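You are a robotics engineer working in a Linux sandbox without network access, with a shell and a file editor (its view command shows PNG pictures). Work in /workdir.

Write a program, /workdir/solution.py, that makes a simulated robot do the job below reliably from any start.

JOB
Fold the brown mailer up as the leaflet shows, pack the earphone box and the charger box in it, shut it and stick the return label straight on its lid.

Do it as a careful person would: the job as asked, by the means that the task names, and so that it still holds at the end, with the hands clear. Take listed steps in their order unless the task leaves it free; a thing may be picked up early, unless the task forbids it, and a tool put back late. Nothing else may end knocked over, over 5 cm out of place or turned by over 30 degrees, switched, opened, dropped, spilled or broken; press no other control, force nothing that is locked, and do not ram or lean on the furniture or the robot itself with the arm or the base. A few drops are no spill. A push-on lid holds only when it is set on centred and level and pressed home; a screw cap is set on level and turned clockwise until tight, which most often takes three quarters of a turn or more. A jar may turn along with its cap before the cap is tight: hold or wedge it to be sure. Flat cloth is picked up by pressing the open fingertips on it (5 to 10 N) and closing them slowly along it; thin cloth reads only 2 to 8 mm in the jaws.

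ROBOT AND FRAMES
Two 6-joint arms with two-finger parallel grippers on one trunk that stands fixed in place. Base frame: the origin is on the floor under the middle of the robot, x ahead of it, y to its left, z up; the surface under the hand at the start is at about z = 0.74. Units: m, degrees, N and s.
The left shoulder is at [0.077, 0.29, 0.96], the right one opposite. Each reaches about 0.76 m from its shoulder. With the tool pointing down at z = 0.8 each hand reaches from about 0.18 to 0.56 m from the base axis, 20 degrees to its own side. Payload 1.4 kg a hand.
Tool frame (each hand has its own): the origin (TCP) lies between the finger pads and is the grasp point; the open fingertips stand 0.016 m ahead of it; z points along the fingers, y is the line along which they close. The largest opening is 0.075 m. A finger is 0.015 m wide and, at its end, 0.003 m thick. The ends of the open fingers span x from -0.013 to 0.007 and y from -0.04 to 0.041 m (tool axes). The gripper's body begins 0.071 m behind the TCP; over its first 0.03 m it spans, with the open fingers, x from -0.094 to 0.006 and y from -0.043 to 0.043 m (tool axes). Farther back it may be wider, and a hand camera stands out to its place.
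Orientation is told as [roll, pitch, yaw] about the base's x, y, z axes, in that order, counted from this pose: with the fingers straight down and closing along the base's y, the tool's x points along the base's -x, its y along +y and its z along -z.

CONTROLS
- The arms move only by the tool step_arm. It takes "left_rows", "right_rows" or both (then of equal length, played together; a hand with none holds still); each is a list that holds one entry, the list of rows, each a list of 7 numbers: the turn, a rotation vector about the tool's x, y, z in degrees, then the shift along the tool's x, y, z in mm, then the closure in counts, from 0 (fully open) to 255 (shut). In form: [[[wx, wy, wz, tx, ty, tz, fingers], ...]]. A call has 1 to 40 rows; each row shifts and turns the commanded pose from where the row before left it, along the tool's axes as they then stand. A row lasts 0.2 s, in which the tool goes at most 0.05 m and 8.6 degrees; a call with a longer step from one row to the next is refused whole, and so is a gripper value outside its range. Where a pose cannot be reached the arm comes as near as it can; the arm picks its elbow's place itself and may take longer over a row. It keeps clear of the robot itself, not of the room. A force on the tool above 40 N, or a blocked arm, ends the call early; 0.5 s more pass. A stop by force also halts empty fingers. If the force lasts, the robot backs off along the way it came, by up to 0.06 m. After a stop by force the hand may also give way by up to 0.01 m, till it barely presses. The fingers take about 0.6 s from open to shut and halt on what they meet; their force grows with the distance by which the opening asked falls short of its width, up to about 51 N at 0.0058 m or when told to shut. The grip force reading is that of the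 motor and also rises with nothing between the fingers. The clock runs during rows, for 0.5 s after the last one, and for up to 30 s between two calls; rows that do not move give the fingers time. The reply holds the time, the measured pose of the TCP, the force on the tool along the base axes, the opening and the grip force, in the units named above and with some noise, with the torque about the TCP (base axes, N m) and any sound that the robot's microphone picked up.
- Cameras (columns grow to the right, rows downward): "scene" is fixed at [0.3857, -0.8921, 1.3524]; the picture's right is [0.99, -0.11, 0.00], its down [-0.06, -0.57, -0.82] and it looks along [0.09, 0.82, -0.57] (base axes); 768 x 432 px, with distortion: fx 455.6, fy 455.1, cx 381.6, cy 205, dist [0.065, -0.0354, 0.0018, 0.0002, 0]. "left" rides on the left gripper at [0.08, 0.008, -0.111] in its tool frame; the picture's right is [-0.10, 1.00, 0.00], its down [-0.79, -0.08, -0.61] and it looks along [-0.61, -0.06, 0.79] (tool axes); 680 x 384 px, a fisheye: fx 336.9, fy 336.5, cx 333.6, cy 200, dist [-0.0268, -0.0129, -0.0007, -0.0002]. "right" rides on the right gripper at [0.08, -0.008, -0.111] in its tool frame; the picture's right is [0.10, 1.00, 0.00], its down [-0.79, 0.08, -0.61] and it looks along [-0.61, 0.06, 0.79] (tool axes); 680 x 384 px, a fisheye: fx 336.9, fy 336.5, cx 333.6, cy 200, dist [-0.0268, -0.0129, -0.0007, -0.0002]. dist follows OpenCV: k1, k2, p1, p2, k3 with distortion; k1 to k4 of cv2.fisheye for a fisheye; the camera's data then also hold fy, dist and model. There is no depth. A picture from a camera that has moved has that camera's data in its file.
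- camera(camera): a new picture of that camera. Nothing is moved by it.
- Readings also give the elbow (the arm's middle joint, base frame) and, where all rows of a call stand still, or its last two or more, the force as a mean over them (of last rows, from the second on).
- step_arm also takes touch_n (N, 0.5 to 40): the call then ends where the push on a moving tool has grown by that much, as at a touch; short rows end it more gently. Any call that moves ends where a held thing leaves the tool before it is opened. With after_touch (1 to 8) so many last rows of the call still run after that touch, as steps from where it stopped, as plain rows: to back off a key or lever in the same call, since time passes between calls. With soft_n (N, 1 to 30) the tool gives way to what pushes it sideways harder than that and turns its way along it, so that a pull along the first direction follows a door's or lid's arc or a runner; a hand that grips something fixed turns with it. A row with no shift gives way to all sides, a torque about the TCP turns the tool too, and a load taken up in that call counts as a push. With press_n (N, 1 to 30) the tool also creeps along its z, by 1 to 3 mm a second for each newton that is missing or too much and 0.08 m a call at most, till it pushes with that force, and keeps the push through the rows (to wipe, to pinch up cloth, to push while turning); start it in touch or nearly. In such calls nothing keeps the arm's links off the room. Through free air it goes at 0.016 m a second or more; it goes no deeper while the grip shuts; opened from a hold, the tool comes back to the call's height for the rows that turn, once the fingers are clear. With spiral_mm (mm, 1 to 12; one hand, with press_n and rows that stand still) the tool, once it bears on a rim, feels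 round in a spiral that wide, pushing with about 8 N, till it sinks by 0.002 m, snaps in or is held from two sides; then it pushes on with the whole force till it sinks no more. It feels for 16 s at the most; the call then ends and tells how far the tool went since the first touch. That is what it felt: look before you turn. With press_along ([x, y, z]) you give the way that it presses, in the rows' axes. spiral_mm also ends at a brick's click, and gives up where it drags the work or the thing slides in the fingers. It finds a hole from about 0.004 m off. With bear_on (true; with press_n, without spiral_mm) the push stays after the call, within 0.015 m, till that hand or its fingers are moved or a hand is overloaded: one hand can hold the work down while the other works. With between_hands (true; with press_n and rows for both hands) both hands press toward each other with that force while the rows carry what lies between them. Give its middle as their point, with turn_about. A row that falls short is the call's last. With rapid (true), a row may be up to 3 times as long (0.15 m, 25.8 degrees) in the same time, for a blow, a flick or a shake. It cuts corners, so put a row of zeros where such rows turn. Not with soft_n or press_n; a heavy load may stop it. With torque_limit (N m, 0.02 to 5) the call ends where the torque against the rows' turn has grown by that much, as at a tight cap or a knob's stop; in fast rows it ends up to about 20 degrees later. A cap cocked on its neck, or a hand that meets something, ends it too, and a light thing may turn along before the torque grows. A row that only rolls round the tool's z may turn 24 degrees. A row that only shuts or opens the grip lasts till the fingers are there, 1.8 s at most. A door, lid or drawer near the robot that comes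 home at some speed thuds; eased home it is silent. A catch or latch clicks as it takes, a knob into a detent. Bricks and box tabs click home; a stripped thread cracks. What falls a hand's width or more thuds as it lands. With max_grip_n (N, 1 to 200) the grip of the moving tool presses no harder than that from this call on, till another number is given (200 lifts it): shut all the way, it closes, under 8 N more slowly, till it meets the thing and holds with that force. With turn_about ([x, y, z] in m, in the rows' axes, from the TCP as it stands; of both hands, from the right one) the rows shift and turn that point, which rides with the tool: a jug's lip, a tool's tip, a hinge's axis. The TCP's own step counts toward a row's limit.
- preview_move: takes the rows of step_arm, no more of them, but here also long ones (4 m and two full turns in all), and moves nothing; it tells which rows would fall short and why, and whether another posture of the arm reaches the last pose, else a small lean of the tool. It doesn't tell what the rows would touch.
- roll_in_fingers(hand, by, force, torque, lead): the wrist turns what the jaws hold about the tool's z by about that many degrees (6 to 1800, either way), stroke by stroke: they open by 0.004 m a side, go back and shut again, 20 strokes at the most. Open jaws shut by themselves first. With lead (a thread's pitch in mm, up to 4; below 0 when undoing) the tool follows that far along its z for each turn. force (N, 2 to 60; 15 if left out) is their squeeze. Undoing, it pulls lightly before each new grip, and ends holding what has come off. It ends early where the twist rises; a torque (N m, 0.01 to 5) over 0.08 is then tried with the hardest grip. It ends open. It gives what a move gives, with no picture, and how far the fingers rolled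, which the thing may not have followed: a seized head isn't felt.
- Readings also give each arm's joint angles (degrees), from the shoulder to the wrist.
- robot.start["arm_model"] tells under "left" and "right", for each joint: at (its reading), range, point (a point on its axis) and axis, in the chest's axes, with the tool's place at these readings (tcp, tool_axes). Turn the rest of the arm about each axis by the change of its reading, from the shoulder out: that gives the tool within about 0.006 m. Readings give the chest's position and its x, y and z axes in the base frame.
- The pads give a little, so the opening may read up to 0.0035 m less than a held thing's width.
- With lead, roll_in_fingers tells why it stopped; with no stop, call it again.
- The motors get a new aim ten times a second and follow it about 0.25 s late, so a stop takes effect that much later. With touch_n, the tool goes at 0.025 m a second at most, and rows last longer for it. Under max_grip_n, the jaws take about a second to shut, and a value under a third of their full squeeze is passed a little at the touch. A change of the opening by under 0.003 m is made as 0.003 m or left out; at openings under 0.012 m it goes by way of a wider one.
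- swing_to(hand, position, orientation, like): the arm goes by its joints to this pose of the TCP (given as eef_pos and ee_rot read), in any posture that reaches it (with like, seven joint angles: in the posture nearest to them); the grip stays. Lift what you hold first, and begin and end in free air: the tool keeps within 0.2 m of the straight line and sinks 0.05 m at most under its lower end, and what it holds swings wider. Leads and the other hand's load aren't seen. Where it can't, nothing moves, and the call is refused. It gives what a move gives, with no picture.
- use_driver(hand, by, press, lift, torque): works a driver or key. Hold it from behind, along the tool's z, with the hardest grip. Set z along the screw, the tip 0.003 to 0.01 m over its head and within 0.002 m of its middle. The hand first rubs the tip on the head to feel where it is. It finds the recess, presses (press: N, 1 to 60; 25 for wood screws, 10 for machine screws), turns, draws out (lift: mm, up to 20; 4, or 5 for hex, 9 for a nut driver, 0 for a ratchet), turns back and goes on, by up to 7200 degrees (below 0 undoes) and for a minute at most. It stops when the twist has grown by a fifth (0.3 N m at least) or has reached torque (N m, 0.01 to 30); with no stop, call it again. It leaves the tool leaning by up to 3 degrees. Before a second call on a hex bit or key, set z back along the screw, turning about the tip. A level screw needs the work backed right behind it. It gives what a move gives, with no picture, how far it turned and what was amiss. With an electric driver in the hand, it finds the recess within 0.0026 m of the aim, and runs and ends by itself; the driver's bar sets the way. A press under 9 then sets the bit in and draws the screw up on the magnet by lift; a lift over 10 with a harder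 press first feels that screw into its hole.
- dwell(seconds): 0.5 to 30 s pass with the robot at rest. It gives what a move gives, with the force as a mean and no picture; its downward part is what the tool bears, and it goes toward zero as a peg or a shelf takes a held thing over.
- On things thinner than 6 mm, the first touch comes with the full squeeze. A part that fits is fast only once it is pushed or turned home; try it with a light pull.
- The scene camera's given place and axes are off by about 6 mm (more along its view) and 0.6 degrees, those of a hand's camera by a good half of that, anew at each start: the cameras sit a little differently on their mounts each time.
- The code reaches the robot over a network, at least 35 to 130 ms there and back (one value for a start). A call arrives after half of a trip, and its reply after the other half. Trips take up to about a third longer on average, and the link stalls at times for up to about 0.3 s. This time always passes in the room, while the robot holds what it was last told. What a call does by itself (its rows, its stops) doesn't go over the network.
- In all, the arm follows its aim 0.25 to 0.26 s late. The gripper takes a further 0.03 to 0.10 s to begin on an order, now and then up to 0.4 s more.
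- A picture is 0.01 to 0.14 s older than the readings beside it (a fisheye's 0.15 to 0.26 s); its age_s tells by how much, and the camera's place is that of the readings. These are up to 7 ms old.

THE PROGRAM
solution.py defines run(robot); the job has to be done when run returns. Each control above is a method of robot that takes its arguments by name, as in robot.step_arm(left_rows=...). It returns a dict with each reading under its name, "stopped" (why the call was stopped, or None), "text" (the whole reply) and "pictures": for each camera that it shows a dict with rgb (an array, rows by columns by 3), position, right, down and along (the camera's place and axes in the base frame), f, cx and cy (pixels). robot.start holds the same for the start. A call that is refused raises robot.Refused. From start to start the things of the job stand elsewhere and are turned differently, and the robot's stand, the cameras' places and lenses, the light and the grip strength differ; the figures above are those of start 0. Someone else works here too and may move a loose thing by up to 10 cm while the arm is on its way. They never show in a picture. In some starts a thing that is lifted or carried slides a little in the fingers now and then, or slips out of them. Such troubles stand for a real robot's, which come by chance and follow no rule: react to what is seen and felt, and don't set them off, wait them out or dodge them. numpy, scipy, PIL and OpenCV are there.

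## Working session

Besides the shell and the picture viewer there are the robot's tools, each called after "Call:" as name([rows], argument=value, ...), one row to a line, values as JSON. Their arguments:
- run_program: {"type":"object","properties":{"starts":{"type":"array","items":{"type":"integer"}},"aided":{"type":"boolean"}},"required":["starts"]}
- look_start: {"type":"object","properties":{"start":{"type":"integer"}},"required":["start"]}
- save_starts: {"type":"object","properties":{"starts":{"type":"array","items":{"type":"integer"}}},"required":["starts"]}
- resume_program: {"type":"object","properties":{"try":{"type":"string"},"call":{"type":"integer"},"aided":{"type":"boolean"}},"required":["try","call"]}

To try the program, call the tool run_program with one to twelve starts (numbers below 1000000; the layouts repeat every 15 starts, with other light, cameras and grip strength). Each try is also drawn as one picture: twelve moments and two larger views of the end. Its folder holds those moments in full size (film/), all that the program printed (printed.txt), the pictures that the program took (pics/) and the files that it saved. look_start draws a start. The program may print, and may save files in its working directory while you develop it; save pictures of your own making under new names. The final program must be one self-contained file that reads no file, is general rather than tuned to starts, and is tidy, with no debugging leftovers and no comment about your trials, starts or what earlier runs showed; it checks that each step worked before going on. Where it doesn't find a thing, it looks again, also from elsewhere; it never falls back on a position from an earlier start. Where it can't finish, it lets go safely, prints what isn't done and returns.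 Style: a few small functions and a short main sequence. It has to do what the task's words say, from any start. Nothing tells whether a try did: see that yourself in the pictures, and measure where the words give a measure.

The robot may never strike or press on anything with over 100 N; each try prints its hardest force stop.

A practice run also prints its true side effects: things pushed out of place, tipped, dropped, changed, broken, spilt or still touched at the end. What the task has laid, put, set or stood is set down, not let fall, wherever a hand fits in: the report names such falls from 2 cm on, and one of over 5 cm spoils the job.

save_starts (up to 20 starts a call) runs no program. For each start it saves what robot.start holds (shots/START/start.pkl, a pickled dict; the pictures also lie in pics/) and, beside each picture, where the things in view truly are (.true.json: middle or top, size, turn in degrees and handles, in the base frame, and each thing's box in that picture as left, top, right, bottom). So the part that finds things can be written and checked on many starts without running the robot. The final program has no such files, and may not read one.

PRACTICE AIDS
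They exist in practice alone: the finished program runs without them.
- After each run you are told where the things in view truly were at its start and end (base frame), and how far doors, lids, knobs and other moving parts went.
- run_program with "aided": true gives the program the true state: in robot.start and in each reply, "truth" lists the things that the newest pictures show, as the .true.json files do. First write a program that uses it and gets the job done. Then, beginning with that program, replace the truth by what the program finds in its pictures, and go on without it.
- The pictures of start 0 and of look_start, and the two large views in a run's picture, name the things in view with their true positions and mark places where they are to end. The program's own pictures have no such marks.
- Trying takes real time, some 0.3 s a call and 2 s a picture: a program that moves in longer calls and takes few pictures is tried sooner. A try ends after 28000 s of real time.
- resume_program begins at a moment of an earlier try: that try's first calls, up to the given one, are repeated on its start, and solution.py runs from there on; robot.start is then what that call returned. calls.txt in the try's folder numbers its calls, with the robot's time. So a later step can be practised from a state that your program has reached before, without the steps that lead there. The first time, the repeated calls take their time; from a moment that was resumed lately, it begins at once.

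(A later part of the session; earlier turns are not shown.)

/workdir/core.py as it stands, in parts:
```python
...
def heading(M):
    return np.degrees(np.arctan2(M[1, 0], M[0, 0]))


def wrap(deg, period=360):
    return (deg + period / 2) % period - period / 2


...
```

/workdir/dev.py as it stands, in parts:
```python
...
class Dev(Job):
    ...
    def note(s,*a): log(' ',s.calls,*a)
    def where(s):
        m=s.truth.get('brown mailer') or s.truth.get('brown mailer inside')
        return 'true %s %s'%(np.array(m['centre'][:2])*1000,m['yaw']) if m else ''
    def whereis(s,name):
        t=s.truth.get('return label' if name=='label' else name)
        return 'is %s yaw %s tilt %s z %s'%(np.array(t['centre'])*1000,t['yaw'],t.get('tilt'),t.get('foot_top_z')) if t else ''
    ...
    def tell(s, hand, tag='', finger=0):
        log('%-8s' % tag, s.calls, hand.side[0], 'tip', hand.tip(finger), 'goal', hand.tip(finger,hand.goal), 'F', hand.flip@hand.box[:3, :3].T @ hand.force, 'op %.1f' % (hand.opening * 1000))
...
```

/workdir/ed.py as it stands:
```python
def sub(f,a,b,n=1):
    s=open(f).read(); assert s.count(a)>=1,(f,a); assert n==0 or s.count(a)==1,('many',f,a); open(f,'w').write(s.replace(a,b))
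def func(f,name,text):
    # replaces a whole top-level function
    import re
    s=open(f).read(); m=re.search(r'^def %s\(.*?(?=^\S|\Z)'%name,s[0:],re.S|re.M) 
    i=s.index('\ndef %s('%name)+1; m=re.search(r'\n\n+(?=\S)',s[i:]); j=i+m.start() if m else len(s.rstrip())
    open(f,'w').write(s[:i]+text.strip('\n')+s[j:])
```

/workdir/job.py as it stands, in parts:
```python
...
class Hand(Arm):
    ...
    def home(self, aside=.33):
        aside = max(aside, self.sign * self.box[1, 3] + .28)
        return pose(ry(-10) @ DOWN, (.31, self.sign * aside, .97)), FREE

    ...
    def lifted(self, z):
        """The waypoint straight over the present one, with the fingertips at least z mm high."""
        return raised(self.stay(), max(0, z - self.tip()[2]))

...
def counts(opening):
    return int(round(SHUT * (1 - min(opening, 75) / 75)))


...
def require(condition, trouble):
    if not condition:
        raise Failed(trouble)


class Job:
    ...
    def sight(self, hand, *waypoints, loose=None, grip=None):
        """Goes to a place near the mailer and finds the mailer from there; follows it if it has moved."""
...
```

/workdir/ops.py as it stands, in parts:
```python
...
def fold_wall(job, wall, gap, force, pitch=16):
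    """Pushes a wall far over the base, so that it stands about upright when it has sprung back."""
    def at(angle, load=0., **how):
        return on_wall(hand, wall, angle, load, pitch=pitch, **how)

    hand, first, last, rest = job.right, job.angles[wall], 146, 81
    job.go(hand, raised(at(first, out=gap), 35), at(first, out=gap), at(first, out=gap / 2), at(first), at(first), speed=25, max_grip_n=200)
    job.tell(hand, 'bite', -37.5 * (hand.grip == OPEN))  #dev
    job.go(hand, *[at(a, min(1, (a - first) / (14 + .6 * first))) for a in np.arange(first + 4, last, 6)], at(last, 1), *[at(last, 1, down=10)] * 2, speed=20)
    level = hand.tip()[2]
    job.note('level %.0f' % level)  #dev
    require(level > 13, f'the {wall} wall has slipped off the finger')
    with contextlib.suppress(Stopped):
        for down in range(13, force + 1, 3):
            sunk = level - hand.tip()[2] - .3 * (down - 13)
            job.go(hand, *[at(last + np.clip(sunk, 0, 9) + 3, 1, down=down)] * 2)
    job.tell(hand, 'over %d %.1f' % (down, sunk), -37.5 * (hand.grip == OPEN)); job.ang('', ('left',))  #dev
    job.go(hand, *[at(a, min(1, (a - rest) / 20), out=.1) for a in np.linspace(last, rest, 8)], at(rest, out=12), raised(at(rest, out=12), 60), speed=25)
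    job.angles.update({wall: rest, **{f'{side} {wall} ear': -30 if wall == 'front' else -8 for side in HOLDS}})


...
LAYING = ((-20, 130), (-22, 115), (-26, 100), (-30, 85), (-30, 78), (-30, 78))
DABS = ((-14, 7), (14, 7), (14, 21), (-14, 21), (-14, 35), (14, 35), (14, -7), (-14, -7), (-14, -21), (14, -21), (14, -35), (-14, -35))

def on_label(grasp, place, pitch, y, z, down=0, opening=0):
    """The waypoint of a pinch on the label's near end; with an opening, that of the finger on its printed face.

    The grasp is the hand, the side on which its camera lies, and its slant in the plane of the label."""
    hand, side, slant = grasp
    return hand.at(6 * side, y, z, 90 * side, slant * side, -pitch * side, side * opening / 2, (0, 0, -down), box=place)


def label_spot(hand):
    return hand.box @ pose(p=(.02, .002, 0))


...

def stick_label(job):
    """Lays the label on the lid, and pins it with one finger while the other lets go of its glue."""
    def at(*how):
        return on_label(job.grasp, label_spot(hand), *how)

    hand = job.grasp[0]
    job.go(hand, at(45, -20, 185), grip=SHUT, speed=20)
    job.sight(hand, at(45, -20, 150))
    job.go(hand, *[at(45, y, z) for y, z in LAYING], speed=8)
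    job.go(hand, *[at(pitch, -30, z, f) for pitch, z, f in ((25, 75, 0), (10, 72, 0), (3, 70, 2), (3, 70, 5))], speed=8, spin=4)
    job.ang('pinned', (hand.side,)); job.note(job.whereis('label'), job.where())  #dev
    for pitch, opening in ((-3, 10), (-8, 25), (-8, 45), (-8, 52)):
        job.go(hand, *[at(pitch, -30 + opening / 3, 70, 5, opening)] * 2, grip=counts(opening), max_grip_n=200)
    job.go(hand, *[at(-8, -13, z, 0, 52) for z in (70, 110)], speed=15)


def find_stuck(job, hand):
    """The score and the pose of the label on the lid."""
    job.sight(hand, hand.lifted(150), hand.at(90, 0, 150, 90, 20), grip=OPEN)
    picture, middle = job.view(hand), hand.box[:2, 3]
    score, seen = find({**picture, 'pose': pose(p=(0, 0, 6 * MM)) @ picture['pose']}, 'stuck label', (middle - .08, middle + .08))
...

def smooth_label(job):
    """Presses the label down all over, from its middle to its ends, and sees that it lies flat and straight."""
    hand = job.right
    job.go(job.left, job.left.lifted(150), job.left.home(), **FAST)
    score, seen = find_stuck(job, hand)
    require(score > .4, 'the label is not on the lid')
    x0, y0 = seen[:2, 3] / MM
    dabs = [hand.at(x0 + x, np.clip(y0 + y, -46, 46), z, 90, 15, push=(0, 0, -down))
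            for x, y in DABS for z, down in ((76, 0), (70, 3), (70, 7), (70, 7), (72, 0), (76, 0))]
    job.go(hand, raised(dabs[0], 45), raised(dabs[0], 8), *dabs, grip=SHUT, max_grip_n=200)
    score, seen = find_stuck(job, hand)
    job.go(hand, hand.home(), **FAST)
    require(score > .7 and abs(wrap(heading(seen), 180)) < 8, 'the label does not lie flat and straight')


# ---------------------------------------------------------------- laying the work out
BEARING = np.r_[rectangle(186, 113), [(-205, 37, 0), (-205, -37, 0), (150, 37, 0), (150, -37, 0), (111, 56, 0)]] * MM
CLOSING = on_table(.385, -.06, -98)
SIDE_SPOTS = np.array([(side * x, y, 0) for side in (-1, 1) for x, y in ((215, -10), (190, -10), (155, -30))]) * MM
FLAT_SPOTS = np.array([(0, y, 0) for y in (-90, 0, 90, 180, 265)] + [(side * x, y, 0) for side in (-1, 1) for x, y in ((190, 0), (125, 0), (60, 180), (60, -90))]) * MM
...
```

```bash
cd /workdir; for s in 234 236 247; do n=$(grep "ANG pinned" runs/082_start$s/log.txt | head -1 | awk '{print $3}'); awk -v n=$n '$1>=n-6 && $1<=n+60' runs/082_start$s/trace.txt | cut -c1-160; grep NOTE runs/082_start$s/log.txt | tail -5 | cut -c1-250; echo; done
```

```text
559 782.6 step move r tip [ 24.2 -18.  186. ] goal [ 26.1 -18.  185.1] F [-1.8  0.8  1.1] op 0.2 q [ 49. -12. 143.   2. 102. -55.]
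560 783.4 step move r tip [ 25.6 -18.5 145.4] goal [ 25.6 -17.6 150.6] F [-1.2 -0.4  0.9] op 0.2 q [ 49.  -5. 148.  -9. 102. -55.]
561 784.2 step move r tip [ 25.5 -18.3 145.4] goal [ 25.6 -17.6 150.6] F [-1.1 -0.8  1.4] op 0.2 q [ 49.  -5. 148.  -9. 102. -55.]
563 787.3 step move r tip [ 25.4 -25.5  82.3] goal [ 26. -28.  78.] F [ 1.4 -0.8  4.2] op 0.2 q [ 51.  11. 156. -33. 105. -54.]
564 790.5 step move r tip [ 22.  -13.2  84.9] goal [ 26. -28.  70.] F [ 0.4 -1.1 13.1] op 0.2 q [ 34.  17. 119.  26.  72. -52.]
566 791.5 step move r tip [ 23.9 -19.9  73.7] goal [ 26.  -29.7  70.3] F [ 0.3 -0.4  1.5] op 10.3 q [ 34.  19. 119.  27.  72. -52.]
570 792.6 step move l tip [525.6 -65.  213.1] goal [525.5 -64.9 213.1] F [-0.2  0.5  0.3] op 74.5 q [-33.   7.  99.  67.  82. -36.]
571 793.6 step move l tip [525.6 -65.  213.1] goal [525.5 -64.9 213.1] F [-0.4 -0.3 -0.3] op 74.5 q [-33.   7.  99.  67.  82. -36.]
572 795.6 step move l tip [526.  -78.2 302.8] goal [525.8 -76.7 306.6] F [-0.6  0.2 -0.7] op 74.5 q [-34.   5.  80.  86.  82. -37.]
573 797.6 step move l tip [387.9 -66.1 214.6] goal [387.7 -64.8 213.8] F [1.  1.3 1.1] op 74.5 q [ -7.  -5. 111.  65.  86. -10.]
574 799.0 step move r tip [ 23.7 -20.1  73.9] goal [ 23.9 -20.   73.8] F [-0.1  0.1  0.3] op 10.3 q [ 34.  19. 119.  27.  72. -52.]
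575 800.2 step move r tip [ 23.6 -20.1  73.9] goal [ 23.9 -20.   73.8] F [ 1.  -0.1 -1.2] op 24.1 q [ 34.  19. 119.  27.  72. -52.]
576 802.2 step move r tip [ 52.3 -23.9 162. ] goal [ 52.6 -24.2 162.5] F [-0.3 -1.  -0.5] op 24.1 q [ 30.   8. 112.  47.  71. -56.]
577 806.8 step move r tip [281.  -62.4 214.3] goal [280.2 -62.3 216.7] F [ 0.  -0.9 -0.8] op 74.5 q [ -9.  -3. 110.  66.  88.  -7.]
578 811.7 step move r tip [ 28.  -17.  183.4] goal [ 26. -18. 185.] F [ 0.2 -0.2  1. ] op 0.0 q [ 49. -11. 142.   2. 102. -55.]
579 812.5 step move r tip [ 25.  -18.2 150.7] goal [ 25.6 -17.6 150.6] F [-0.6 -0.   1.3] op 0.0 q [ 49.  -6. 147.  -7. 103. -55.]
580 813.2 step move r tip [ 24.8 -18.1 150.7] goal [ 25.6 -17.6 150.6] F [ 0.8 -0.5  0.9] op 0.0 q [ 49.  -6. 147.  -7. 103. -55.]
581 814.0 swin view r tip [ 25.  -16.2 152.6] goal [ 25.6 -17.6 150.6] F [-1.1  0.1 -0.2] op 0.0 q [ 49.  -6. 147.  -8. 103. -55.]
583 817.1 step move r tip [ 28.5 -28.4  75.9] goal [ 26. -28.  78.] F [-0.4 -0.5  0.3] op 0.0 q [ 52.  13. 153. -31. 106. -52.]
584 820.5 step move r tip [ 25.4 -27.4  70.5] goal [ 26. -28.  70.] F [ 0.1 -2.   5.2] op 0.0 q [ 35.  20. 119.  26.  72. -49.]
586 821.8 step move r tip [ 25.5 -26.3  71.2] goal [ 26.  -29.7  70.3] F [ 0.4 -1.7  4.9] op 10.1 q [ 33.  23. 113.  33.  69. -50.]
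587 823.0 step move r tip [ 25.2 -30.   73. ] goal [ 26.  -32.   71.7] F [ 0.3 -1.7  5.7] op 25.0 q [ 32.  26. 108.  39.  66. -51.]
588 824.0 step move r tip [ 24.  -37.5  74.6] goal [ 26.  -35.3  73.1] F [-0.7  1.4  4.6] op 44.7 q [ 33.  26. 109.  39.  65. -50.]
589 825.0 step move r tip [ 24.1 -40.4  75.6] goal [ 26.  -36.4  73.6] F [-1.1  0.6  5.4] op 51.7 q [ 33.  25. 109.  40.  65. -50.]
590 826.6 step move r tip [ 24.4 -38.5 114.6] goal [ 26.1 -36.9 113.5] F [ 0.2 -0.6  0. ] op 51.9 q [ 33.  22. 105.  48.  65. -50.]
591 827.5 step move l tip [377.8 -79.4 213.5] goal [378.4 -77.2 213.8] F [0.3 0.9 0.4] op 74.5 q [ -7.  -5. 111.  65.  86. -10.]
592 828.8 step move r tip [ 91.8   0.7 151.1] goal [ 90.   -0.1 150. ] F [-0.8  0.7 -0.1] op 74.8 q [ 24.  15. 104.  54.  72. -61.]
593 829.5 step move r tip [ 92.1   0.8 151. ] goal [ 90.   -0.1 150. ] F [-1.   2.9  0. ] op 74.8 q [ 24.  15. 104.  54.  72. -61.]
595 830.6 step move r tip [ 86.6  -4.8 149.4] goal [ 84.4  -5.6 148.4] F [-0.7  1.7 -0.3] op 74.8 q [ 24.  15. 104.  54.  72. -61.]
597 838.4 step move r tip [ 8.5 15.8 70.1] goal [ 5.1 18.5 70. ] F [ 0.2 -1.1 10.2] op 0.0 q [ 35.  35.  94.  45.  78. -50.]
598 840.2 step move r tip [ 6.5 26.9 72.2] goal [ 5.1 -9.5 71. ] F [0.2 1.3 0.6] op 0.0 q [ 34.  37.  90.  47.  77. -52.]
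602 841.3 step move l tip [383.7 -83.5 213.4] goal [383.7 -83.5 213.4] F [1. 1. 1.] op 74.5 q [ -7.  -5. 111.  65.  86. -10.]
603 842.3 step move l tip [383.7 -83.5 213.4] goal [383.7 -83.5 213.4] F [0.8 0.1 0. ] op 74.5 q [ -7.  -5. 111.  65.  86. -10.]
604 844.3 step move l tip [382.8 -96.  306.2] goal [383.5 -95.5 307.3] F [ 0.1 -0.5 -1.7] op 74.5 q [ -7.  -4.  89.  87.  86. -10.]
605 845.9 step move l tip [383.7 -82.4 211.7] goal [384.4 -81.2 213.8] F [0.9 0.4 0.8] op 74.5 q [ -7.  -4. 111.  65.  86. -10.]
606 846.7 step move r tip [ 7.  27.5 71.7] goal [ 6.8 27.1 72. ] F [-0.2 -1.6 -0.3] op 0.0 q [ 34.  37.  90.  47.  77. -52.]
607 847.9 step move r tip [ 7.4 26.6 72. ] goal [ 6.8 27.1 72. ] F [ 0.1 -1.4 -0.1] op 14.1 q [ 34.  37.  90.  47.  77. -52.]
608 849.9 step move r tip [ 23.9  28.1 160.8] goal [ 24.6  27.8 164.7] F [ 0.3 -0.2  0. ] op 14.1 q [ 32.  30.  80.  65.  77. -54.]
609 854.3 step move r tip [281.9 -63.8 212.3] goal [281.8 -63.4 214.9] F [0.  2.1 1. ] op 75.0 q [ -8.  -3. 110.  66.  88.  -7.]
610 855.3 step move l tip [383.9 -82.2 210.7] goal [384.4 -81.2 213.8] F [-0.1 -1.4  0.3] op 74.5 q [ -7.  -4. 111.  65.  86. -10.]
611 858.8 step move r tip [ 90.   -1.2 147.8] goal [ 90.    0.  149.9] F [-0.3 -1.  -0.6] op 75.0 q [ 24.  16. 104.  54.  72. -61.]
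612 859.6 step move r tip [ 89.9  -1.2 147.8] goal [ 90.    0.  149.9] F [ 1.  -1.4 -0.3] op 75.0 q [ 24.  16. 104.  54.  72. -61.]
613 860.4 swin view r tip [ 91.4  -0.  148.1] goal [ 90.    0.  149.9] F [-0.5 -0.5 -0.3] op 75.0 q [ 23.  16. 104.  54.  72. -62.]
615 861.5 step move r tip [ 90.7  -2.3 148.4] goal [ 89.7  -2.1 150.3] F [ 0.5 -1.2  0.8] op 75.0 q [ 23.  16. 104.  54.  72. -62.]
617 869.2 step move r tip [ 8.1 16.4 70.6] goal [ 4.  19.2 70. ] F [0.6 0.4 9.2] op 0.0 q [ 35.  35.  93.  45.  78. -51.]
618 876.6 step move r tip [  9.6 -11.4  69.8] goal [ 4.  -8.8 70. ] F [ 2.3 -1.3  9.2] op 0.0 q [ 37.  31. 101.  42.  79. -49.]
619 884.1 step move r tip [  8.6 -39.   70.4] goal [  4.  -36.8  72. ] F [ 1.5 -0.5  0.9] op 0.0 q [ 40.  27. 107.  39.  79. -46.]
620 884.9 step move r tip [  5.3 -35.9  75.4] goal [  4.1 -36.8  76. ] F [ 0.6 -0.3 -1.8] op 0.0 q [ 40.  27. 106.  40.  79. -46.]
621 886.5 step move r tip [ 91.9  -2.1 151.3] goal [ 90.    0.1 150.1] F [-0.   1.4 -0.2] op 75.0 q [ 23.  15. 103.  55.  72. -63.]
622 887.3 step move r tip [ 92.4  -1.9 151.3] goal [ 90.    0.1 150.1] F [-0.3  2.1 -1.1] op 75.0 q [ 23.  15. 104.  55.  72. -63.]
624 888.4 step move r tip [ 91.   -1.  151.2] goal [ 88.6   1.  150. ] F [-0.6  0.7 -0.5] op 75.0 q [ 23.  15. 103.  55.  72. -63.]
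  NOTE 340 534.1 ['heard: click, click']
  NOTE 373 575.2 ['heard: click, click']
  NOTE 532 744.9 ['stopped in row 1 (right hand): the held thing left the tool; the commanded pose is now the measured one']
  NOTE 566 791.5 ['stopped in row 2 (right hand): the force on the tool passed its limit at 40 N (the readings are from after the stop); the commanded pose is now the measured one']
  NOTE 598 840.2 ['stopped in row 7 (right hand): the force on the tool passed its limit at 40 N (the readings are from after the stop); the commanded pose is now the measured one']

540 719.5 step move r tip [ 25.3 -17.3 183.3] goal [ 25.8 -17.9 185.1] F [-1.6  0.2 -0.6] op 0.6 q [ 55.  15. 111.  35. 133. -30.]
541 720.3 step move r tip [ 25.1 -18.5 149.9] goal [ 25.7 -17.9 150.2] F [ 0.1 -0.6  0.1] op 0.6 q [ 55.  18. 115.  28. 133. -29.]
542 721.0 step move r tip [ 25.3 -18.6 149.7] goal [ 25.7 -17.9 150.2] F [-0.2 -0.3  0.9] op 0.6 q [ 55.  18. 115.  28. 133. -29.]
544 724.0 step move r tip [ 27.2 -26.3  82.5] goal [ 26. -28.  78.] F [ 0.2 -0.9  3.1] op 0.6 q [ 56.  26. 124.  13. 135. -29.]
545 727.2 step move r tip [ 25.7 -16.1  81.1] goal [ 26. -28.  70.] F [ 3.  -0.1  9.3] op 0.6 q [ 39.  32.  97.  48.  97. -39.]
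547 728.5 step move r tip [ 25.7 -22.1  76.1] goal [ 26.  -29.7  70.3] F [ 1.3 -0.2  6.4] op 9.9 q [ 37.  36.  92.  54.  91. -41.]
548 729.4 step move r tip [ 26.1 -25.1  70.8] goal [ 26.  -32.   71.7] F [ 0.  -0.5  3.2] op 25.0 q [ 37.  37.  92.  54.  90. -41.]
552 730.3 step move l tip [ 519.1 -227.8  212. ] goal [ 519.1 -227.8  212. ] F [ 1.  -0.4 -0.3] op 74.9 q [-32.   7.  98.  64.  86. -30.]
553 731.2 step move l tip [ 519.1 -227.8  212. ] goal [ 519.1 -227.8  212. ] F [ 0.5  0.2 -0.4] op 74.9 q [-32.   7.  98.  64.  86. -30.]
554 733.2 step move l tip [ 516.5 -239.4  304.5] goal [ 516.1 -239.2  306.1] F [-2.5 -1.7 -1.6] op 74.9 q [-33.   8.  76.  86.  86. -31.]
555 735.3 step move l tip [ 385.2 -190.9  213.5] goal [ 383.7 -191.5  213.2] F [1.9 2.1 0.1] op 74.9 q [ -5.  -4. 109.  62.  90.  -4.]
556 736.1 step move r tip [ 26.1 -25.2  70.9] goal [ 26.1 -25.2  70.9] F [ 0.7 -0.8 -0.3] op 25.0 q [ 37.  37.  92.  54.  90. -41.]
557 737.2 step move r tip [ 26.6 -26.5  71.3] goal [ 26.1 -25.2  70.9] F [-0.5 -0.7  1.4] op 38.7 q [ 37.  37.  92.  54.  90. -41.]
558 739.2 step move r tip [ 27.4 -22.1 163.5] goal [ 25.6 -22.  165.8] F [ 0.3 -1.2 -0.6] op 38.7 q [ 36.  32.  78.  73.  90. -41.]
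559 743.2 step move r tip [292.9 -12.2 211.8] goal [292.9 -12.  215. ] F [ 0.3  1.5 -0.3] op 74.9 q [-15.  -1. 108.  65.  89. -17.]
560 747.2 step move r tip [ 27.7 -18.8 182.1] goal [ 26.  -18.  184.9] F [ 2.2 -0.  -1.2] op 0.0 q [ 54.  13. 113.  35. 133. -30.]
561 748.0 step move r tip [ 27.9 -18.9 148.2] goal [ 25.7 -17.9 150.2] F [-1.2  0.5  0.2] op 0.0 q [ 54.  16. 118.  27. 133. -30.]
562 748.8 step move r tip [ 27.5 -19.  148.1] goal [ 25.7 -17.9 150.2] F [-0.1 -0.4  0.9] op 0.0 q [ 54.  16. 118.  27. 133. -30.]
563 749.5 swin view r tip [ 27.5 -18.6 148.6] goal [ 25.7 -17.9 150.2] F [ 0.7 -0.4  0.3] op 0.0 q [ 54.  16. 118.  27. 133. -30.]
565 752.6 step move r tip [ 28.1 -29.3  75.8] goal [ 26. -28.  78.] F [ 0.3 -0.4  1. ] op 0.0 q [ 55.  27. 123.  12. 133. -29.]
566 755.8 step move r tip [ 25.4 -29.4  68.7] goal [ 26. -28.  70.] F [ 1.8 -1.9  2.6] op 0.0 q [ 39.  34.  97.  48.  94. -38.]
568 757.0 step move r tip [ 25.2 -30.3  69.2] goal [ 26.  -29.7  70.3] F [ 1.4 -0.7  4.4] op 9.9 q [ 37.  37.  92.  54.  89. -40.]
569 758.2 step move r tip [ 25.7 -33.2  70.9] goal [ 26.  -32.   71.7] F [ 1.3 -1.1  4.1] op 25.0 q [ 35.  39.  88.  58.  85. -42.]
570 759.1 step move r tip [ 24.7 -41.7  73.1] goal [ 26.  -35.3  73.1] F [-0.8  0.8  6. ] op 44.8 q [ 36.  39.  88.  59.  84. -41.]
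571 760.1 step move r tip [ 24.6 -43.5  73.8] goal [ 26.  -36.4  73.6] F [-1.4  0.7  5.2] op 51.8 q [ 36.  39.  88.  59.  84. -41.]
572 761.7 step move r tip [ 24.3 -40.1 113. ] goal [ 26.1 -36.8 113.6] F [ 0.7 -0.1 -1.3] op 51.8 q [ 36.  36.  84.  66.  85. -41.]
573 762.6 step move l tip [ 382.  -198.   212.8] goal [ 382.1 -197.7  213.2] F [ 0.2 -0.1  1. ] op 74.9 q [ -5.  -4. 110.  62.  90.  -4.]
574 764.2 step move r tip [ 90.2   0.6 149.9] goal [ 90.2  -0.2 150. ] F [-0.6  0.6 -0.1] op 74.9 q [ 20.  12. 108.  50.  76. -56.]
575 765.0 step move r tip [ 91.9  -0.6 148.8] goal [ 90.2  -0.2 150. ] F [-0.4 -0.3  0.5] op 74.9 q [ 19.  12. 108.  49.  76. -56.]
576 765.7 step move r tip [ 91.9  -0.6 148.8] goal [ 90.2  -0.2 150. ] F [-0.5  1.3 -0.5] op 74.9 q [ 19.  12. 108.  49.  76. -56.]
578 766.7 step move r tip [ 91.9  -5.5 149. ] goal [ 90.1  -5.1 150.2] F [-0.9  1.8  0.2] op 74.9 q [ 19.  12. 108.  49.  76. -56.]
580 773.9 step move r tip [15.1 17.2 71.6] goal [10.  20.3 70. ] F [ 0.1 -0.2 -0.3] op 0.0 q [ 29.  34.  95.  41.  81. -47.]
584 774.9 step move l tip [ 381.7 -204.2  212.6] goal [ 381.6 -204.2  212.6] F [-0.6  1.2  0.5] op 74.9 q [ -5.  -4. 110.  62.  90.  -4.]
585 775.8 step move l tip [ 381.7 -204.2  212.6] goal [ 381.6 -204.2  212.6] F [ 0.8 -0.1 -0.6] op 74.9 q [ -5.  -4. 110.  62.  90.  -4.]
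586 777.8 step move l tip [ 378.4 -215.4  305.3] goal [ 378.4 -215.4  306.6] F [-1.6 -1.8 -1.9] op 74.9 q [-5. -3. 88. 84. 90. -4.]
587 779.4 step move l tip [ 380.1 -203.8  214.1] goal [ 381.7 -203.6  213.2] F [0.2 0.7 1.5] op 74.9 q [ -5.  -4. 110.  63.  90.  -4.]
588 780.1 step move r tip [15.8 18.1 71.2] goal [15.3 17.3 71.5] F [ 0.6 -0.3 -0.2] op 0.0 q [ 28.  34.  95.  42.  81. -47.]
589 781.3 step move r tip [15.7 18.1 71.8] goal [15.3 17.3 71.5] F [ 1.9 -1.9  0.1] op 14.1 q [ 28.  34.  95.  42.  81. -47.]
590 783.3 step move r tip [ 32.8  17.3 162.1] goal [ 33.   17.8 164.2] F [ 0.7 -1.3 -1.4] op 14.1 q [ 27.  25.  86.  59.  81. -49.]
591 787.1 step move r tip [295.5 -17.7 213.8] goal [295.2 -17.7 215.1] F [-0.3  0.3 -0.9] op 74.9 q [-15.  -2. 108.  65.  89. -17.]
592 788.0 step move l tip [ 379.9 -204.1  212.5] goal [ 381.7 -203.6  213.2] F [ 0.5 -1.4  0.3] op 74.9 q [ -5.  -4. 110.  63.  90.  -4.]
593 791.0 step move r tip [ 90.1   0.1 147.9] goal [ 90.    0.  149.9] F [ 1.2 -1.6 -0.2] op 74.9 q [ 19.  13. 107.  49.  75. -56.]
594 791.8 step move r tip [ 89.9  -0.1 147.9] goal [ 90.    0.  149.9] F [ 1.  -0.8 -0.8] op 74.9 q [ 19.  13. 107.  49.  75. -56.]
595 792.5 swin view r tip [ 91.   -0.4 148.4] goal [ 90.    0.  149.9] F [ 0.7 -0.1  0.3] op 74.9 q [ 19.  13. 107.  50.  75. -56.]
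597 793.5 step move r tip [ 91.3  -1.3 148.5] goal [ 90.2  -1.  150. ] F [ 1.1 -0.3  0.5] op 74.9 q [ 19.  13. 107.  50.  75. -56.]
599 800.8 step move r tip [14.2 17.8 71.6] goal [ 9.8 21.1 70. ] F [ 0.7 -0.3 -0.7] op 0.0 q [ 29.  34.  95.  42.  81. -48.]
603 801.7 step move l tip [ 381.7 -201.2  212.1] goal [ 381.7 -201.2  212.1] F [ 0.4  0.1 -0.4] op 74.9 q [ -5.  -4. 110.  63.  90.  -4.]
604 802.7 step move l tip [ 381.7 -201.2  212.1] goal [ 381.7 -201.2  212.1] F [0.2 0.9 1. ] op 74.9 q [ -5.  -4. 110.  63.  90.  -4.]
605 804.7 step move l tip [ 379.5 -212.   304.9] goal [ 379.1 -212.4  306.2] F [-0.4 -0.8 -1.8] op 74.9 q [-6. -3. 87. 84. 90. -4.]
606 806.3 step move l tip [ 383.1 -201.   213.8] goal [ 383.5 -200.3  213.2] F [-0.3 -0.2  1. ] op 74.9 q [ -5.  -4. 110.  62.  90.  -4.]
  NOTE 318 466.7 ['heard: click, click']
  NOTE 367 529.2 ['stopped in row 5 (left hand): the held thing left the tool; the commanded pose is now the measured one']
  NOTE 548 729.4 ['stopped in row 2 (right hand): the force on the tool passed its limit at 40 N (the readings are from after the stop); the commanded pose is now the measured one']
  NOTE 580 773.9 ['stopped in row 32 (right hand): the force on the tool passed its limit at 40 N (the readings are from after the stop); the commanded pose is now the measured one']
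  NOTE 599 800.8 ['stopped in row 33 (right hand): the force on the tool passed its limit at 40 N (the readings are from after the stop); the commanded pose is now the measured one']

524 742.9 step move l tip [-15.2 -18.6 183.8] goal [-14.  -18.  184.9] F [ 2.8 -0.7 -0.7] op 0.3 q [ 63.  20. 107.   3. 111. -49.]
525 743.9 step move l tip [-14.6 -20.1 148.8] goal [-14.3 -17.8 150.3] F [-0.9 -0.3  1. ] op 0.3 q [ 63.  23. 111.  -5. 111. -49.]
526 744.8 step move l tip [-14.3 -20.  147.9] goal [-14.3 -17.8 150.3] F [0.  0.2 0.5] op 0.3 q [ 63.  23. 111.  -5. 111. -49.]
528 748.0 step move l tip [-15.1 -27.3  82.6] goal [-14. -28.  78.] F [0.5 0.3 2.8] op 0.3 q [ 65.  34. 114. -18. 113. -48.]
529 751.3 step move l tip [-18.8 -16.9  83.5] goal [-14. -28.  70.] F [ 2.3 -0.   6.1] op 0.3 q [ 51.  45.  74.  35.  78. -40.]
531 752.4 step move l tip [-16.  -18.   74.8] goal [-14.  -29.7  70.3] F [0.2 0.8 0.5] op 6.1 q [ 51.  46.  74.  35.  78. -40.]
535 753.6 step move l tip [-15.8 -18.5  73.8] goal [-16.  -18.   74.8] F [0.4 0.7 0.3] op 10.1 q [ 51.  46.  74.  35.  77. -40.]
536 754.9 step move l tip [-14.8 -19.7  73.4] goal [-16.  -18.   74.8] F [ 0.2 -0.5 -0.1] op 24.1 q [ 51.  46.  74.  35.  77. -40.]
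537 756.9 step move l tip [ 15.2 -24.4 158.2] goal [ 12.8 -22.9 163.4] F [ 0.2 -1.2 -1. ] op 24.1 q [ 49.  37.  69.  51.  76. -42.]
538 761.6 step move l tip [ 408.1 -114.8  215.7] goal [ 407.2 -112.6  212.7] F [-0.2 -2.3 -1.6] op 74.8 q [ -6.  -4. 109.  63.  90.  -6.]
539 762.5 step move r tip [394.1 -71.4 216.7] goal [394.5 -71.7 216.7] F [-0.1 -1.  -0.4] op 60.0 q [-33.   8.  97.  65.  85. -33.]
540 763.7 step move r tip [394.2 -71.5 216.7] goal [394.5 -71.7 216.7] F [0.1 0.5 0. ] op 74.2 q [-33.   8.  97.  66.  85. -33.]
541 765.8 step move r tip [394.7 -82.7 309.9] goal [395.3 -83.5 310.6] F [-0.1  0.5 -0.3] op 74.2 q [-34.   8.  75.  87.  85. -34.]
542 767.6 step move r tip [283.9 -78.2 214.8] goal [284.4 -77.3 215.7] F [-0.3  1.9  0.8] op 74.2 q [-13.  -3. 108.  63.  89. -12.]
543 772.8 step move l tip [-11.8 -20.4 180.9] goal [-13.9 -18.  184.8] F [ 1.9 -0.8 -0.9] op 0.0 q [ 63.  22. 103.   6. 111. -48.]
544 773.6 step move l tip [-12.8 -21.1 146.7] goal [-14.2 -17.9 150.3] F [ 1.1 -0.2  1.3] op 0.0 q [ 63.  25. 107.  -2. 111. -48.]
545 774.4 step move l tip [-12.1 -21.1 146. ] goal [-14.2 -17.9 150.3] F [-0.6 -0.4  0.9] op 0.0 q [ 63.  25. 108.  -2. 111. -48.]
546 775.2 swin view l tip [-13.5 -19.6 148.4] goal [-14.2 -17.9 150.3] F [-0.7  1.1  0.1] op 0.0 q [ 63.  25. 107.  -3. 111. -48.]
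548 778.4 step move l tip [-13.1 -29.2  77.1] goal [-14. -28.  78.] F [-0.4  0.5  0.3] op 0.0 q [ 65.  34. 112. -16. 112. -48.]
549 781.7 step move l tip [-12.4 -29.8  66.1] goal [-14. -28.  70.] F [-0.3 -0.1  3.9] op 0.0 q [ 52.  47.  74.  36.  77. -40.]
551 783.1 step move l tip [-12.2 -30.4  66.6] goal [-14.  -29.7  70.3] F [ 0.2 -0.5  3.9] op 9.9 q [ 51.  51.  66.  44.  73. -40.]
552 784.7 step move l tip [-11.7 -33.5  68.3] goal [-14.  -32.   71.7] F [ 2.1 -1.6  3.3] op 24.9 q [ 49.  55.  58.  52.  69. -40.]
553 785.8 step move l tip [-14.5 -39.1  70.8] goal [-14.  -35.3  73.1] F [-1.6  2.1  5.5] op 44.7 q [ 50.  54.  59.  52.  68. -40.]
554 786.8 step move l tip [-14.  -41.1  70.9] goal [-14.  -36.4  73.6] F [-1.4 -0.   5.2] op 51.9 q [ 50.  54.  60.  51.  68. -39.]
555 788.5 step move l tip [-15.1 -38.6 110.8] goal [-14.  -36.8 113.6] F [ 0.4 -0.  -1.2] op 51.9 q [ 50.  52.  54.  58.  68. -40.]
556 791.9 step move l tip [ 413.3 -116.5  209.7] goal [ 412.7 -116.7  211.3] F [-0.1 -0.2 -0.4] op 51.9 q [ -6.  -4. 110.  61.  90.  -6.]
557 795.5 step move r tip [ 91.7   1.3 149.2] goal [ 90.    0.  149.9] F [ 0.7 -2.8 -0.1] op 74.2 q [ 18.  17. 101.  53.  72. -67.]
558 796.3 step move r tip [ 91.7   1.4 149.2] goal [ 90.    0.  149.9] F [ 1.  -2.4 -0.1] op 74.2 q [ 18.  17. 101.  53.  72. -67.]
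559 797.1 swin view r tip [ 91.7   1.7 149.6] goal [ 90.    0.  149.9] F [-1.1  0.5 -0.3] op 74.2 q [ 18.  17. 101.  53.  72. -67.]
561 798.3 step move r tip [ 98.9  -1.5 148.2] goal [ 97.2  -3.1 148.5] F [0.2 1.  0. ] op 74.2 q [ 18.  17. 101.  53.  72. -67.]
563 802.7 step move r tip [34.6  5.  70.5] goal [ 9.9 22.9 70. ] F [ 0.3 -0.2 -0.2] op 0.0 q [ 28.  32.  98.  41.  78. -57.]
567 804.0 step move l tip [ 404.9 -127.7  210.1] goal [ 404.9 -127.7  210.1] F [-0.4  0.2  0.5] op 51.9 q [ -6.  -4. 110.  61.  90.  -6.]
568 805.2 step move l tip [ 404.8 -127.7  210.1] goal [ 404.9 -127.7  210.1] F [ 0.2 -0.7  0.7] op 65.8 q [ -6.  -4. 110.  61.  90.  -6.]
569 807.4 step move l tip [ 405.7 -140.5  304. ] goal [ 403.9 -140.1  304.1] F [-0.5 -1.3 -1. ] op 65.8 q [-6. -4. 88. 83. 90. -6.]
570 809.3 step move l tip [ 402.8 -128.2  210.8] goal [ 404.3 -128.2  211.2] F [-0.3 -0.2  0.8] op 74.8 q [ -5.  -4. 110.  61.  90.  -5.]
571 810.1 step move r tip [35.5  5.6 70.8] goal [34.7  5.1 70.6] F [-0.1 -0.6  0.1] op 0.0 q [ 28.  32.  98.  41.  78. -57.]
572 811.4 step move r tip [35.5  4.8 70.7] goal [34.7  5.1 70.6] F [ 0.2 -1.1  0.6] op 13.9 q [ 28.  32.  98.  41.  78. -57.]
573 813.4 step move r tip [ 53.1   6.2 162.4] goal [ 52.6   6.  163.3] F [ 0.2 -0.8 -1.2] op 13.9 q [ 26.  24.  87.  60.  78. -59.]
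574 818.1 step move r tip [287.6 -74.  214.9] goal [286.8 -74.3 214.3] F [-0.1 -0.1 -0.8] op 75.1 q [-13.  -3. 108.  63.  88. -13.]
575 819.2 step move l tip [ 402.7 -129.   210. ] goal [ 404.3 -128.2  211.2] F [-0.4  0.  -0.6] op 74.8 q [ -5.  -4. 110.  61.  90.  -5.]
576 822.7 step move r tip [ 90.8   0.3 149.3] goal [ 90.    0.  149.9] F [ 0.5 -1.1 -0.2] op 75.1 q [ 19.  18. 100.  53.  73. -65.]
577 823.5 step move r tip [ 90.7   0.2 149.3] goal [ 90.    0.  149.9] F [ 1.4 -1.2 -1. ] op 75.1 q [ 19.  18. 100.  53.  73. -65.]
578 824.3 swin view r tip [ 91.7   0.6 149.2] goal [ 90.    0.  149.9] F [-0.8  0.9 -0.7] op 75.1 q [ 19.  18. 100.  53.  73. -65.]
580 825.5 step move r tip [ 90.3  -4.6 149. ] goal [ 88.8  -5.1 149.9] F [0.8 1.  0.3] op 75.1 q [ 19.  18. 100.  53.  73. -65.]
582 833.3 step move r tip [12.3 16.8 69.1] goal [ 9.9 22.7 70. ] F [ 0.7 -0.5  8. ] op 0.0 q [ 29.  37.  89.  44.  78. -56.]
583 840.8 step move r tip [ 14.8 -11.   69.4] goal [ 9.9 -5.3 71. ] F [ 1.7 -0.8  2.7] op 0.0 q [ 31.  32.  97.  41.  79. -54.]
584 848.3 step move r tip [ 12.1 -34.7  72.9] goal [ 10.  -33.4  76. ] F [ 0.7 -0.1 -1.9] op 0.0 q [ 34.  28. 103.  38.  79. -51.]
585 850.2 step move r tip [ 89.9  -0.3 148.5] goal [ 90.    0.1 150. ] F [-0.2  0.9  0.6] op 75.1 q [ 18.  19.  98.  53.  72. -67.]
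586 851.0 step move r tip [ 91.1   0.1 148.4] goal [ 90.    0.1 150. ] F [-1.   1.3 -0.7] op 75.1 q [ 18.  19.  99.  53.  72. -67.]
588 852.2 step move r tip [ 88.8   0.1 148.3] goal [ 87.7   0.2 150. ] F [-0.6  0.9 -0.8] op 75.1 q [ 18.  19.  98.  53.  72. -67.]
590 855.5 step move r tip [286.2 -79.3 213.2] goal [286.8 -79.7 214.2] F [-0.6 -0.6 -0.3] op 75.1 q [-14.  -2. 108.  63.  88. -14.]
  NOTE 306 484.4 ['heard: click, click']
  NOTE 340 528.2 ["right hand out of reach, approached as far as the arm can: row 1 (row 1: the arm would meet the robot's body; short by 0.007 m and 1.0 degrees)", 'heard: click, click']
  NOTE 496 703.4 ['stopped in row 3 (right hand): the held thing left the tool; the commanded pose is now the measured one']
  NOTE 531 752.4 ['stopped in row 2 (left hand): the force on the tool passed its limit at 40 N (the readings are from after the stop); the commanded pose is now the measured one']
  NOTE 563 802.7 ['stopped in row 17 (right hand): the force on the tool passed its limit at 40 N (the readings are from after the stop); the commanded pose is now the measured one']
```

```bash
cd /workdir; cat > /tmp/e.py <<'EOF'
from ed import *
func('ops.py','stick_label','''
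def stick_label(job):
    """Lays the label on the lid, and pins it with one finger while the other lets go of its glue."""
    def at(*how):
        return on_label(job.grasp, label_spot(hand), *how)

    hand = job.grasp[0]
    if job.again and find_stuck(job, hand)[0] > .4:
        return
    job.go(hand, at(45, -20, 185), grip=SHUT, speed=20)
    job.sight(hand, at(45, -20, 150))
    job.go(hand, *[at(45, y, z) for y, z in LAYING], speed=8)
    job.go(hand, *[at(*how) for how in ((25, -26, 79), (10, -23, 80), (3, -22, 80))], speed=8, spin=4)
    job.tell(hand, 'pinned'); job.ang('pinned', (hand.side,)); job.note(job.whereis('label'), job.where())  #dev
    for pitch, y, opening, lowering in RELEASE:
        with contextlib.suppress(Stopped):
            job.go(hand, *[at(pitch, y, z, down, opening) for z, down in lowering], grip=counts(opening), max_grip_n=200)
        job.tell(hand, 'release')  #dev
    job.go(hand, *[at(-8, -13, z, 0, 52) for z in (70, 110)], speed=15)
''')
func('ops.py','smooth_label','''
def smooth_label(job):
    """Presses the label down all over, from its middle to its ends, and sees that it lies flat and straight."""
    def at(x, y, z, down=0):
        return hand.at(x0 + x, np.clip(y0 + y, -46, 46), z, 90, 15, push=(0, 0, -down))

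    hand = job.right
    job.go(job.left, job.left.lifted(150), job.left.home(), **FAST)
    score, seen = find_stuck(job, hand)
    require(score > .4, 'the label is not on the lid')
    x0, y0 = seen[:2, 3] / MM
    job.go(hand, *[at(*DABS[0], z) for z in (120, 95, 82)], grip=SHUT, max_grip_n=200)
    for spot in DABS:
        with contextlib.suppress(Stopped):
            job.go(hand, at(*spot, 77), *[at(*spot, z, down) for z, down in (*TOUCH, (70, 5.5), (70, 7), (70, 3), (72, 0), (77, 0))])
    score, seen = find_stuck(job, hand)
    job.go(hand, hand.home(), **FAST)
    require(score > .7 and abs(wrap(heading(seen), 180)) < 8, 'the label does not lie flat and straight')
''')
sub('ops.py','''DABS = (''','''TOUCH = ((76, 0), (73, 0), (70, 0), (70, 1), (70, 2), (70, 3.5))
RELEASE = ((0, -19, 10, [(79, 0)] * 2), (-3, -19, 18, [(78, 0), *TOUCH]), *((-8, -29 + opening / 3, opening, [(70, 4)] * 2) for opening in (32, 45, 52)))
DABS = (''')
sub('ops.py',"require(level > 13, f'the {wall} wall has slipped off the finger')","require(level > (24 if wall == 'back' else 15), f'the {wall} wall has slipped off the finger')")
EOF
PYTHONPATH=. python3 /tmp/e.py; grep -h " level " runs/07[5-9]*/log.txt runs/08*/log.txt | awk '{printf "%s ", $3}'; echo; grep -n "" runs/082_start243/log.txt | sed -n 60,150p | cut -c1-210
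```

```text
33 40 34 42 33 40 34 41 33 41 34 41 30 15 34 41 
60:look 159 r  129 0.70 d [ 2.2 -0.2  0.5] box [ 382. -279.] -95 true [ 385. -274.] -94.0 
61:look 162 r  129 0.68 d [ 0.3 -0.2  0. ] box [ 382. -279.] -94 true [ 385. -274.] -94.0 
62:  165 dip 3.1 on edge -0.24 26 [110.  120.8  -4.3] [110.   56.8  -1.4] [ 0.5 -1.1 22.4]
63:edge     166 r tip [109.8 120.3  -4.2] goal [111.  119.8  -0.4] F [ 0.2  1.4 20.6] op 62.8
64:top      167 r tip [110.7  96.3  42.3] goal [111.   99.3  48.4] F [ 0.8  1.8 11.7] op 59.6
65:look 173 r  167 0.76 d [-1.2  0.3 -0.8] box [ 382. -281.] -95 true [ 385. -274.] -94.0 back 18(19)
66:== DONE crease the back wall (cpu 2) resume at 172 t 245.0
67:look 176 r  80 0.68 d [ 6.5 -1.2  0.4] box [ 384. -275.] -95 true [ 385. -274.] -94.0 
68:look 179 r  73 0.78 d [ 0.2 -1.3 -0.6] box [ 385. -275.] -95 true [ 385. -274.] -94.0 
69:  182 dip 3.8 on edge 0.47 21 [  45.1 -132.4   -1.9] [ 45.1 -66.    0.2] [ 0.6  3.3 18.5]
70:  183 dip 3.5 on edge -1.06 21 [  44.8 -130.5   -1.3] [ 44.8 -64.    0.8] [ 1.6 -2.2 20.7]
71:  184 dip 3.7 on edge 0.08 21 [  44.5 -132.3   -2.3] [ 44.4 -65.8  -0.2] [-0.5  1.5 20.8]
72:  185 dip 3.5 on edge -0.26 21 [  44.5 -130.5   -1.5] [ 44.5 -64.    0.7] [ 0.3  0.6 20.9]
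73:edge     186 r tip [  44.2 -125.4   -1.6] goal [  45.  -119.2   -0.9] F [ 0.2 -0.8 19.4] op 59.1
74:look 190 r  82 0.71 d [-1.7  1.7 -0. ] box [ 384. -277.] -95 true [ 384. -274.] -95.0 
75:look 193 r  70 0.74 d [ 0.8 -0.5 -0.3] box [ 384. -277.] -95 true [ 384. -274.] -95.0 
76:  196 dip 3.8 on edge 0.72 21 [  44.1 -128.4   -1.7] [ 44.  -61.9   1.5] [ 1.7  3.3 17.8]
77:  197 dip 3.4 on edge -0.36 21 [  44.6 -127.8   -1.6] [ 44.3 -61.3   0.6] [ 1.   1.4 17.9]
78:edge     198 r tip [  44.7 -124.6   -1.5] goal [  45.  -120.4   -0.7] F [ 0.3 -0.6 18.7] op 61.6
79:top      199 r tip [ 45.6 -99.5  44. ] goal [  45.  -100.3   49.2] F [-0.6 -1.3 16.8] op 61.4
80:look 205 r  159 0.73 d [-5.3  2.7  0.6] box [ 381. -281.] -95 true [ 384. -274.] -95.0 front 17(?)
81:== DONE crease the front wall (cpu 2) resume at 204 t 290.3
82:look 208 r  140 0.85 d [ 6.1 -0.1  0.4] box [ 382. -275.] -95 true [ 384. -274.] -95.0 front 17(16)
83:bite     209 r tip [ -18.7 -115.5    6.3] goal [ -20.  -120.7    7.3] F [ 0.2 -4.1  1.5] op 75.0
84:  210 level 30
85:over 31 21.3 217 r tip [-15.6 -26.3   6.3] goal [-20.   -4.4  24.7] F [ 0.4 -3.7 25. ] op 75.0
86:  ANG  218 ([0.406, -0.274, 0.741], -89.0, 0) back=19 front=136 Lfronte=-3 Rfronte=-3
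87:look 222 r  143 0.65 d [-12.3 -49.4  -0.1] box [ 418. -282.] -87 true [ 415. -275.] -87.0 front 84(79) Rfronte -27(-1) Lfronte -28(-1)
88:look 225 r  133 0.69 d [ 1.3 -0.1  1.6] box [ 418. -282.] -87 true [ 415. -275.] -87.0 front 78(79) Rfronte -2(-1) Lfronte -28(-1)
89:== DONE stand the front wall up (cpu 2) resume at 224 t 317.6
90:look 228 r  103 0.75 d [-2.7  6.  -1.3] box [ 412. -284.] -87 true [ 415. -275.] -87.0 back 14(16)
91:  228 hook pitch 36
92:look 231 r  66 0.72 d [ 2.8  0.3 -1.3] box [ 412. -283.] -87 true [ 415. -275.] -87.0 back 14(16)
93:bite     232 r tip [ 96.  217.9  14.9] goal [ 90.  227.3  25.4] F [2.2 5.2 0.7] op 0.0
94:  233 level 15
95:over 13 0.0 234 r tip [68.  16.5  0.4] goal [45.   8.7 32.6] F [-0.6  2.4  1.8] op 0.0
96:  ANG  235 ([0.383, -0.273, 0.741], -95.0, 0) back=124 lid=3 Rwing=3
97:  IK SHORT 236 3.0 [('r', array([-19.,  55.,  33.,  87.,  56., -14.]))]
98:  IK SHORT 237 4.4 [('r', array([ -31.,   39.,   81.,   71.,   62., -111.]))]
99:  239 second guess (70, np.float64(0.24647887323943662)) (14, np.float64(0.05223880597014925)) [ 287. -321.] -67.03301174536493
100:look 239 r BAD 70 0.25 d [-0.3 -0.1  0. ] box [ 412. -283.] -87 true [ 375. -272.] -97.0 back 81(?) lid 0(?) front 78(?)
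101:!! FAILED 239 the mailer is not to be seen ['fold_back:153', 'sight:244']
102:  ANG failed 242 ([0.375, -0.272, 0.742], -97.0, 0) Rwing=1
103:== failure resume at 238 t 344.4
104:  IK SHORT 249 3.6 [('r', array([ -35.,   36.,   67.,   87.,   63., -114.]))]
105:  253 anew 0.55 [ 378. -282.] -105 true [ 375. -271.] -96.0
106:DESYNC   255 l tip [208.5  -6.8  82.8] goal [205.   -0.1  89.7] F [ 1.6 -2.3 -0.7] op 75.0
107:look 257 l  120 0.56 d [-8.4 40.4  3.3] box [ 372. -276.] -97 true [ 375. -271.] -96.0 
108:look 260 l  134 0.51 d [ 1.5 -0.3 -2. ] box [ 372. -276.] -97 true [ 375. -271.] -96.0 
109:look 264 r  92 0.62 d [ 1.5 -4.8  3.2] box [ 375. -274.] -96 true [ 375. -271.] -96.0 back 67(?)
110:  267 second guess (14, np.float64(0.1)) (0, 0) [ 216. -294.] -105.40146028865814
111:look 267 r BAD 14 0.10 d [0.3 0.2 0.2] box [ 375. -274.] -96 true [ 375. -271.] -96.0 back 67(47)
112:!! FAILED 267 the mailer is not to be seen ['fold_back:146', 'sight:244']
113:  ANG failed 270 ([0.375, -0.271, 0.742], -96.0, 0) back=47 lid=-1 Rwing=-2
114:== failure resume at 266 t 388.7
115:  281 anew 0.41 [ 474. -246.] -48 true [ 375. -269.] -95.0
116:GAVE UP stand the back wall up the mailer is not to be seen
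```

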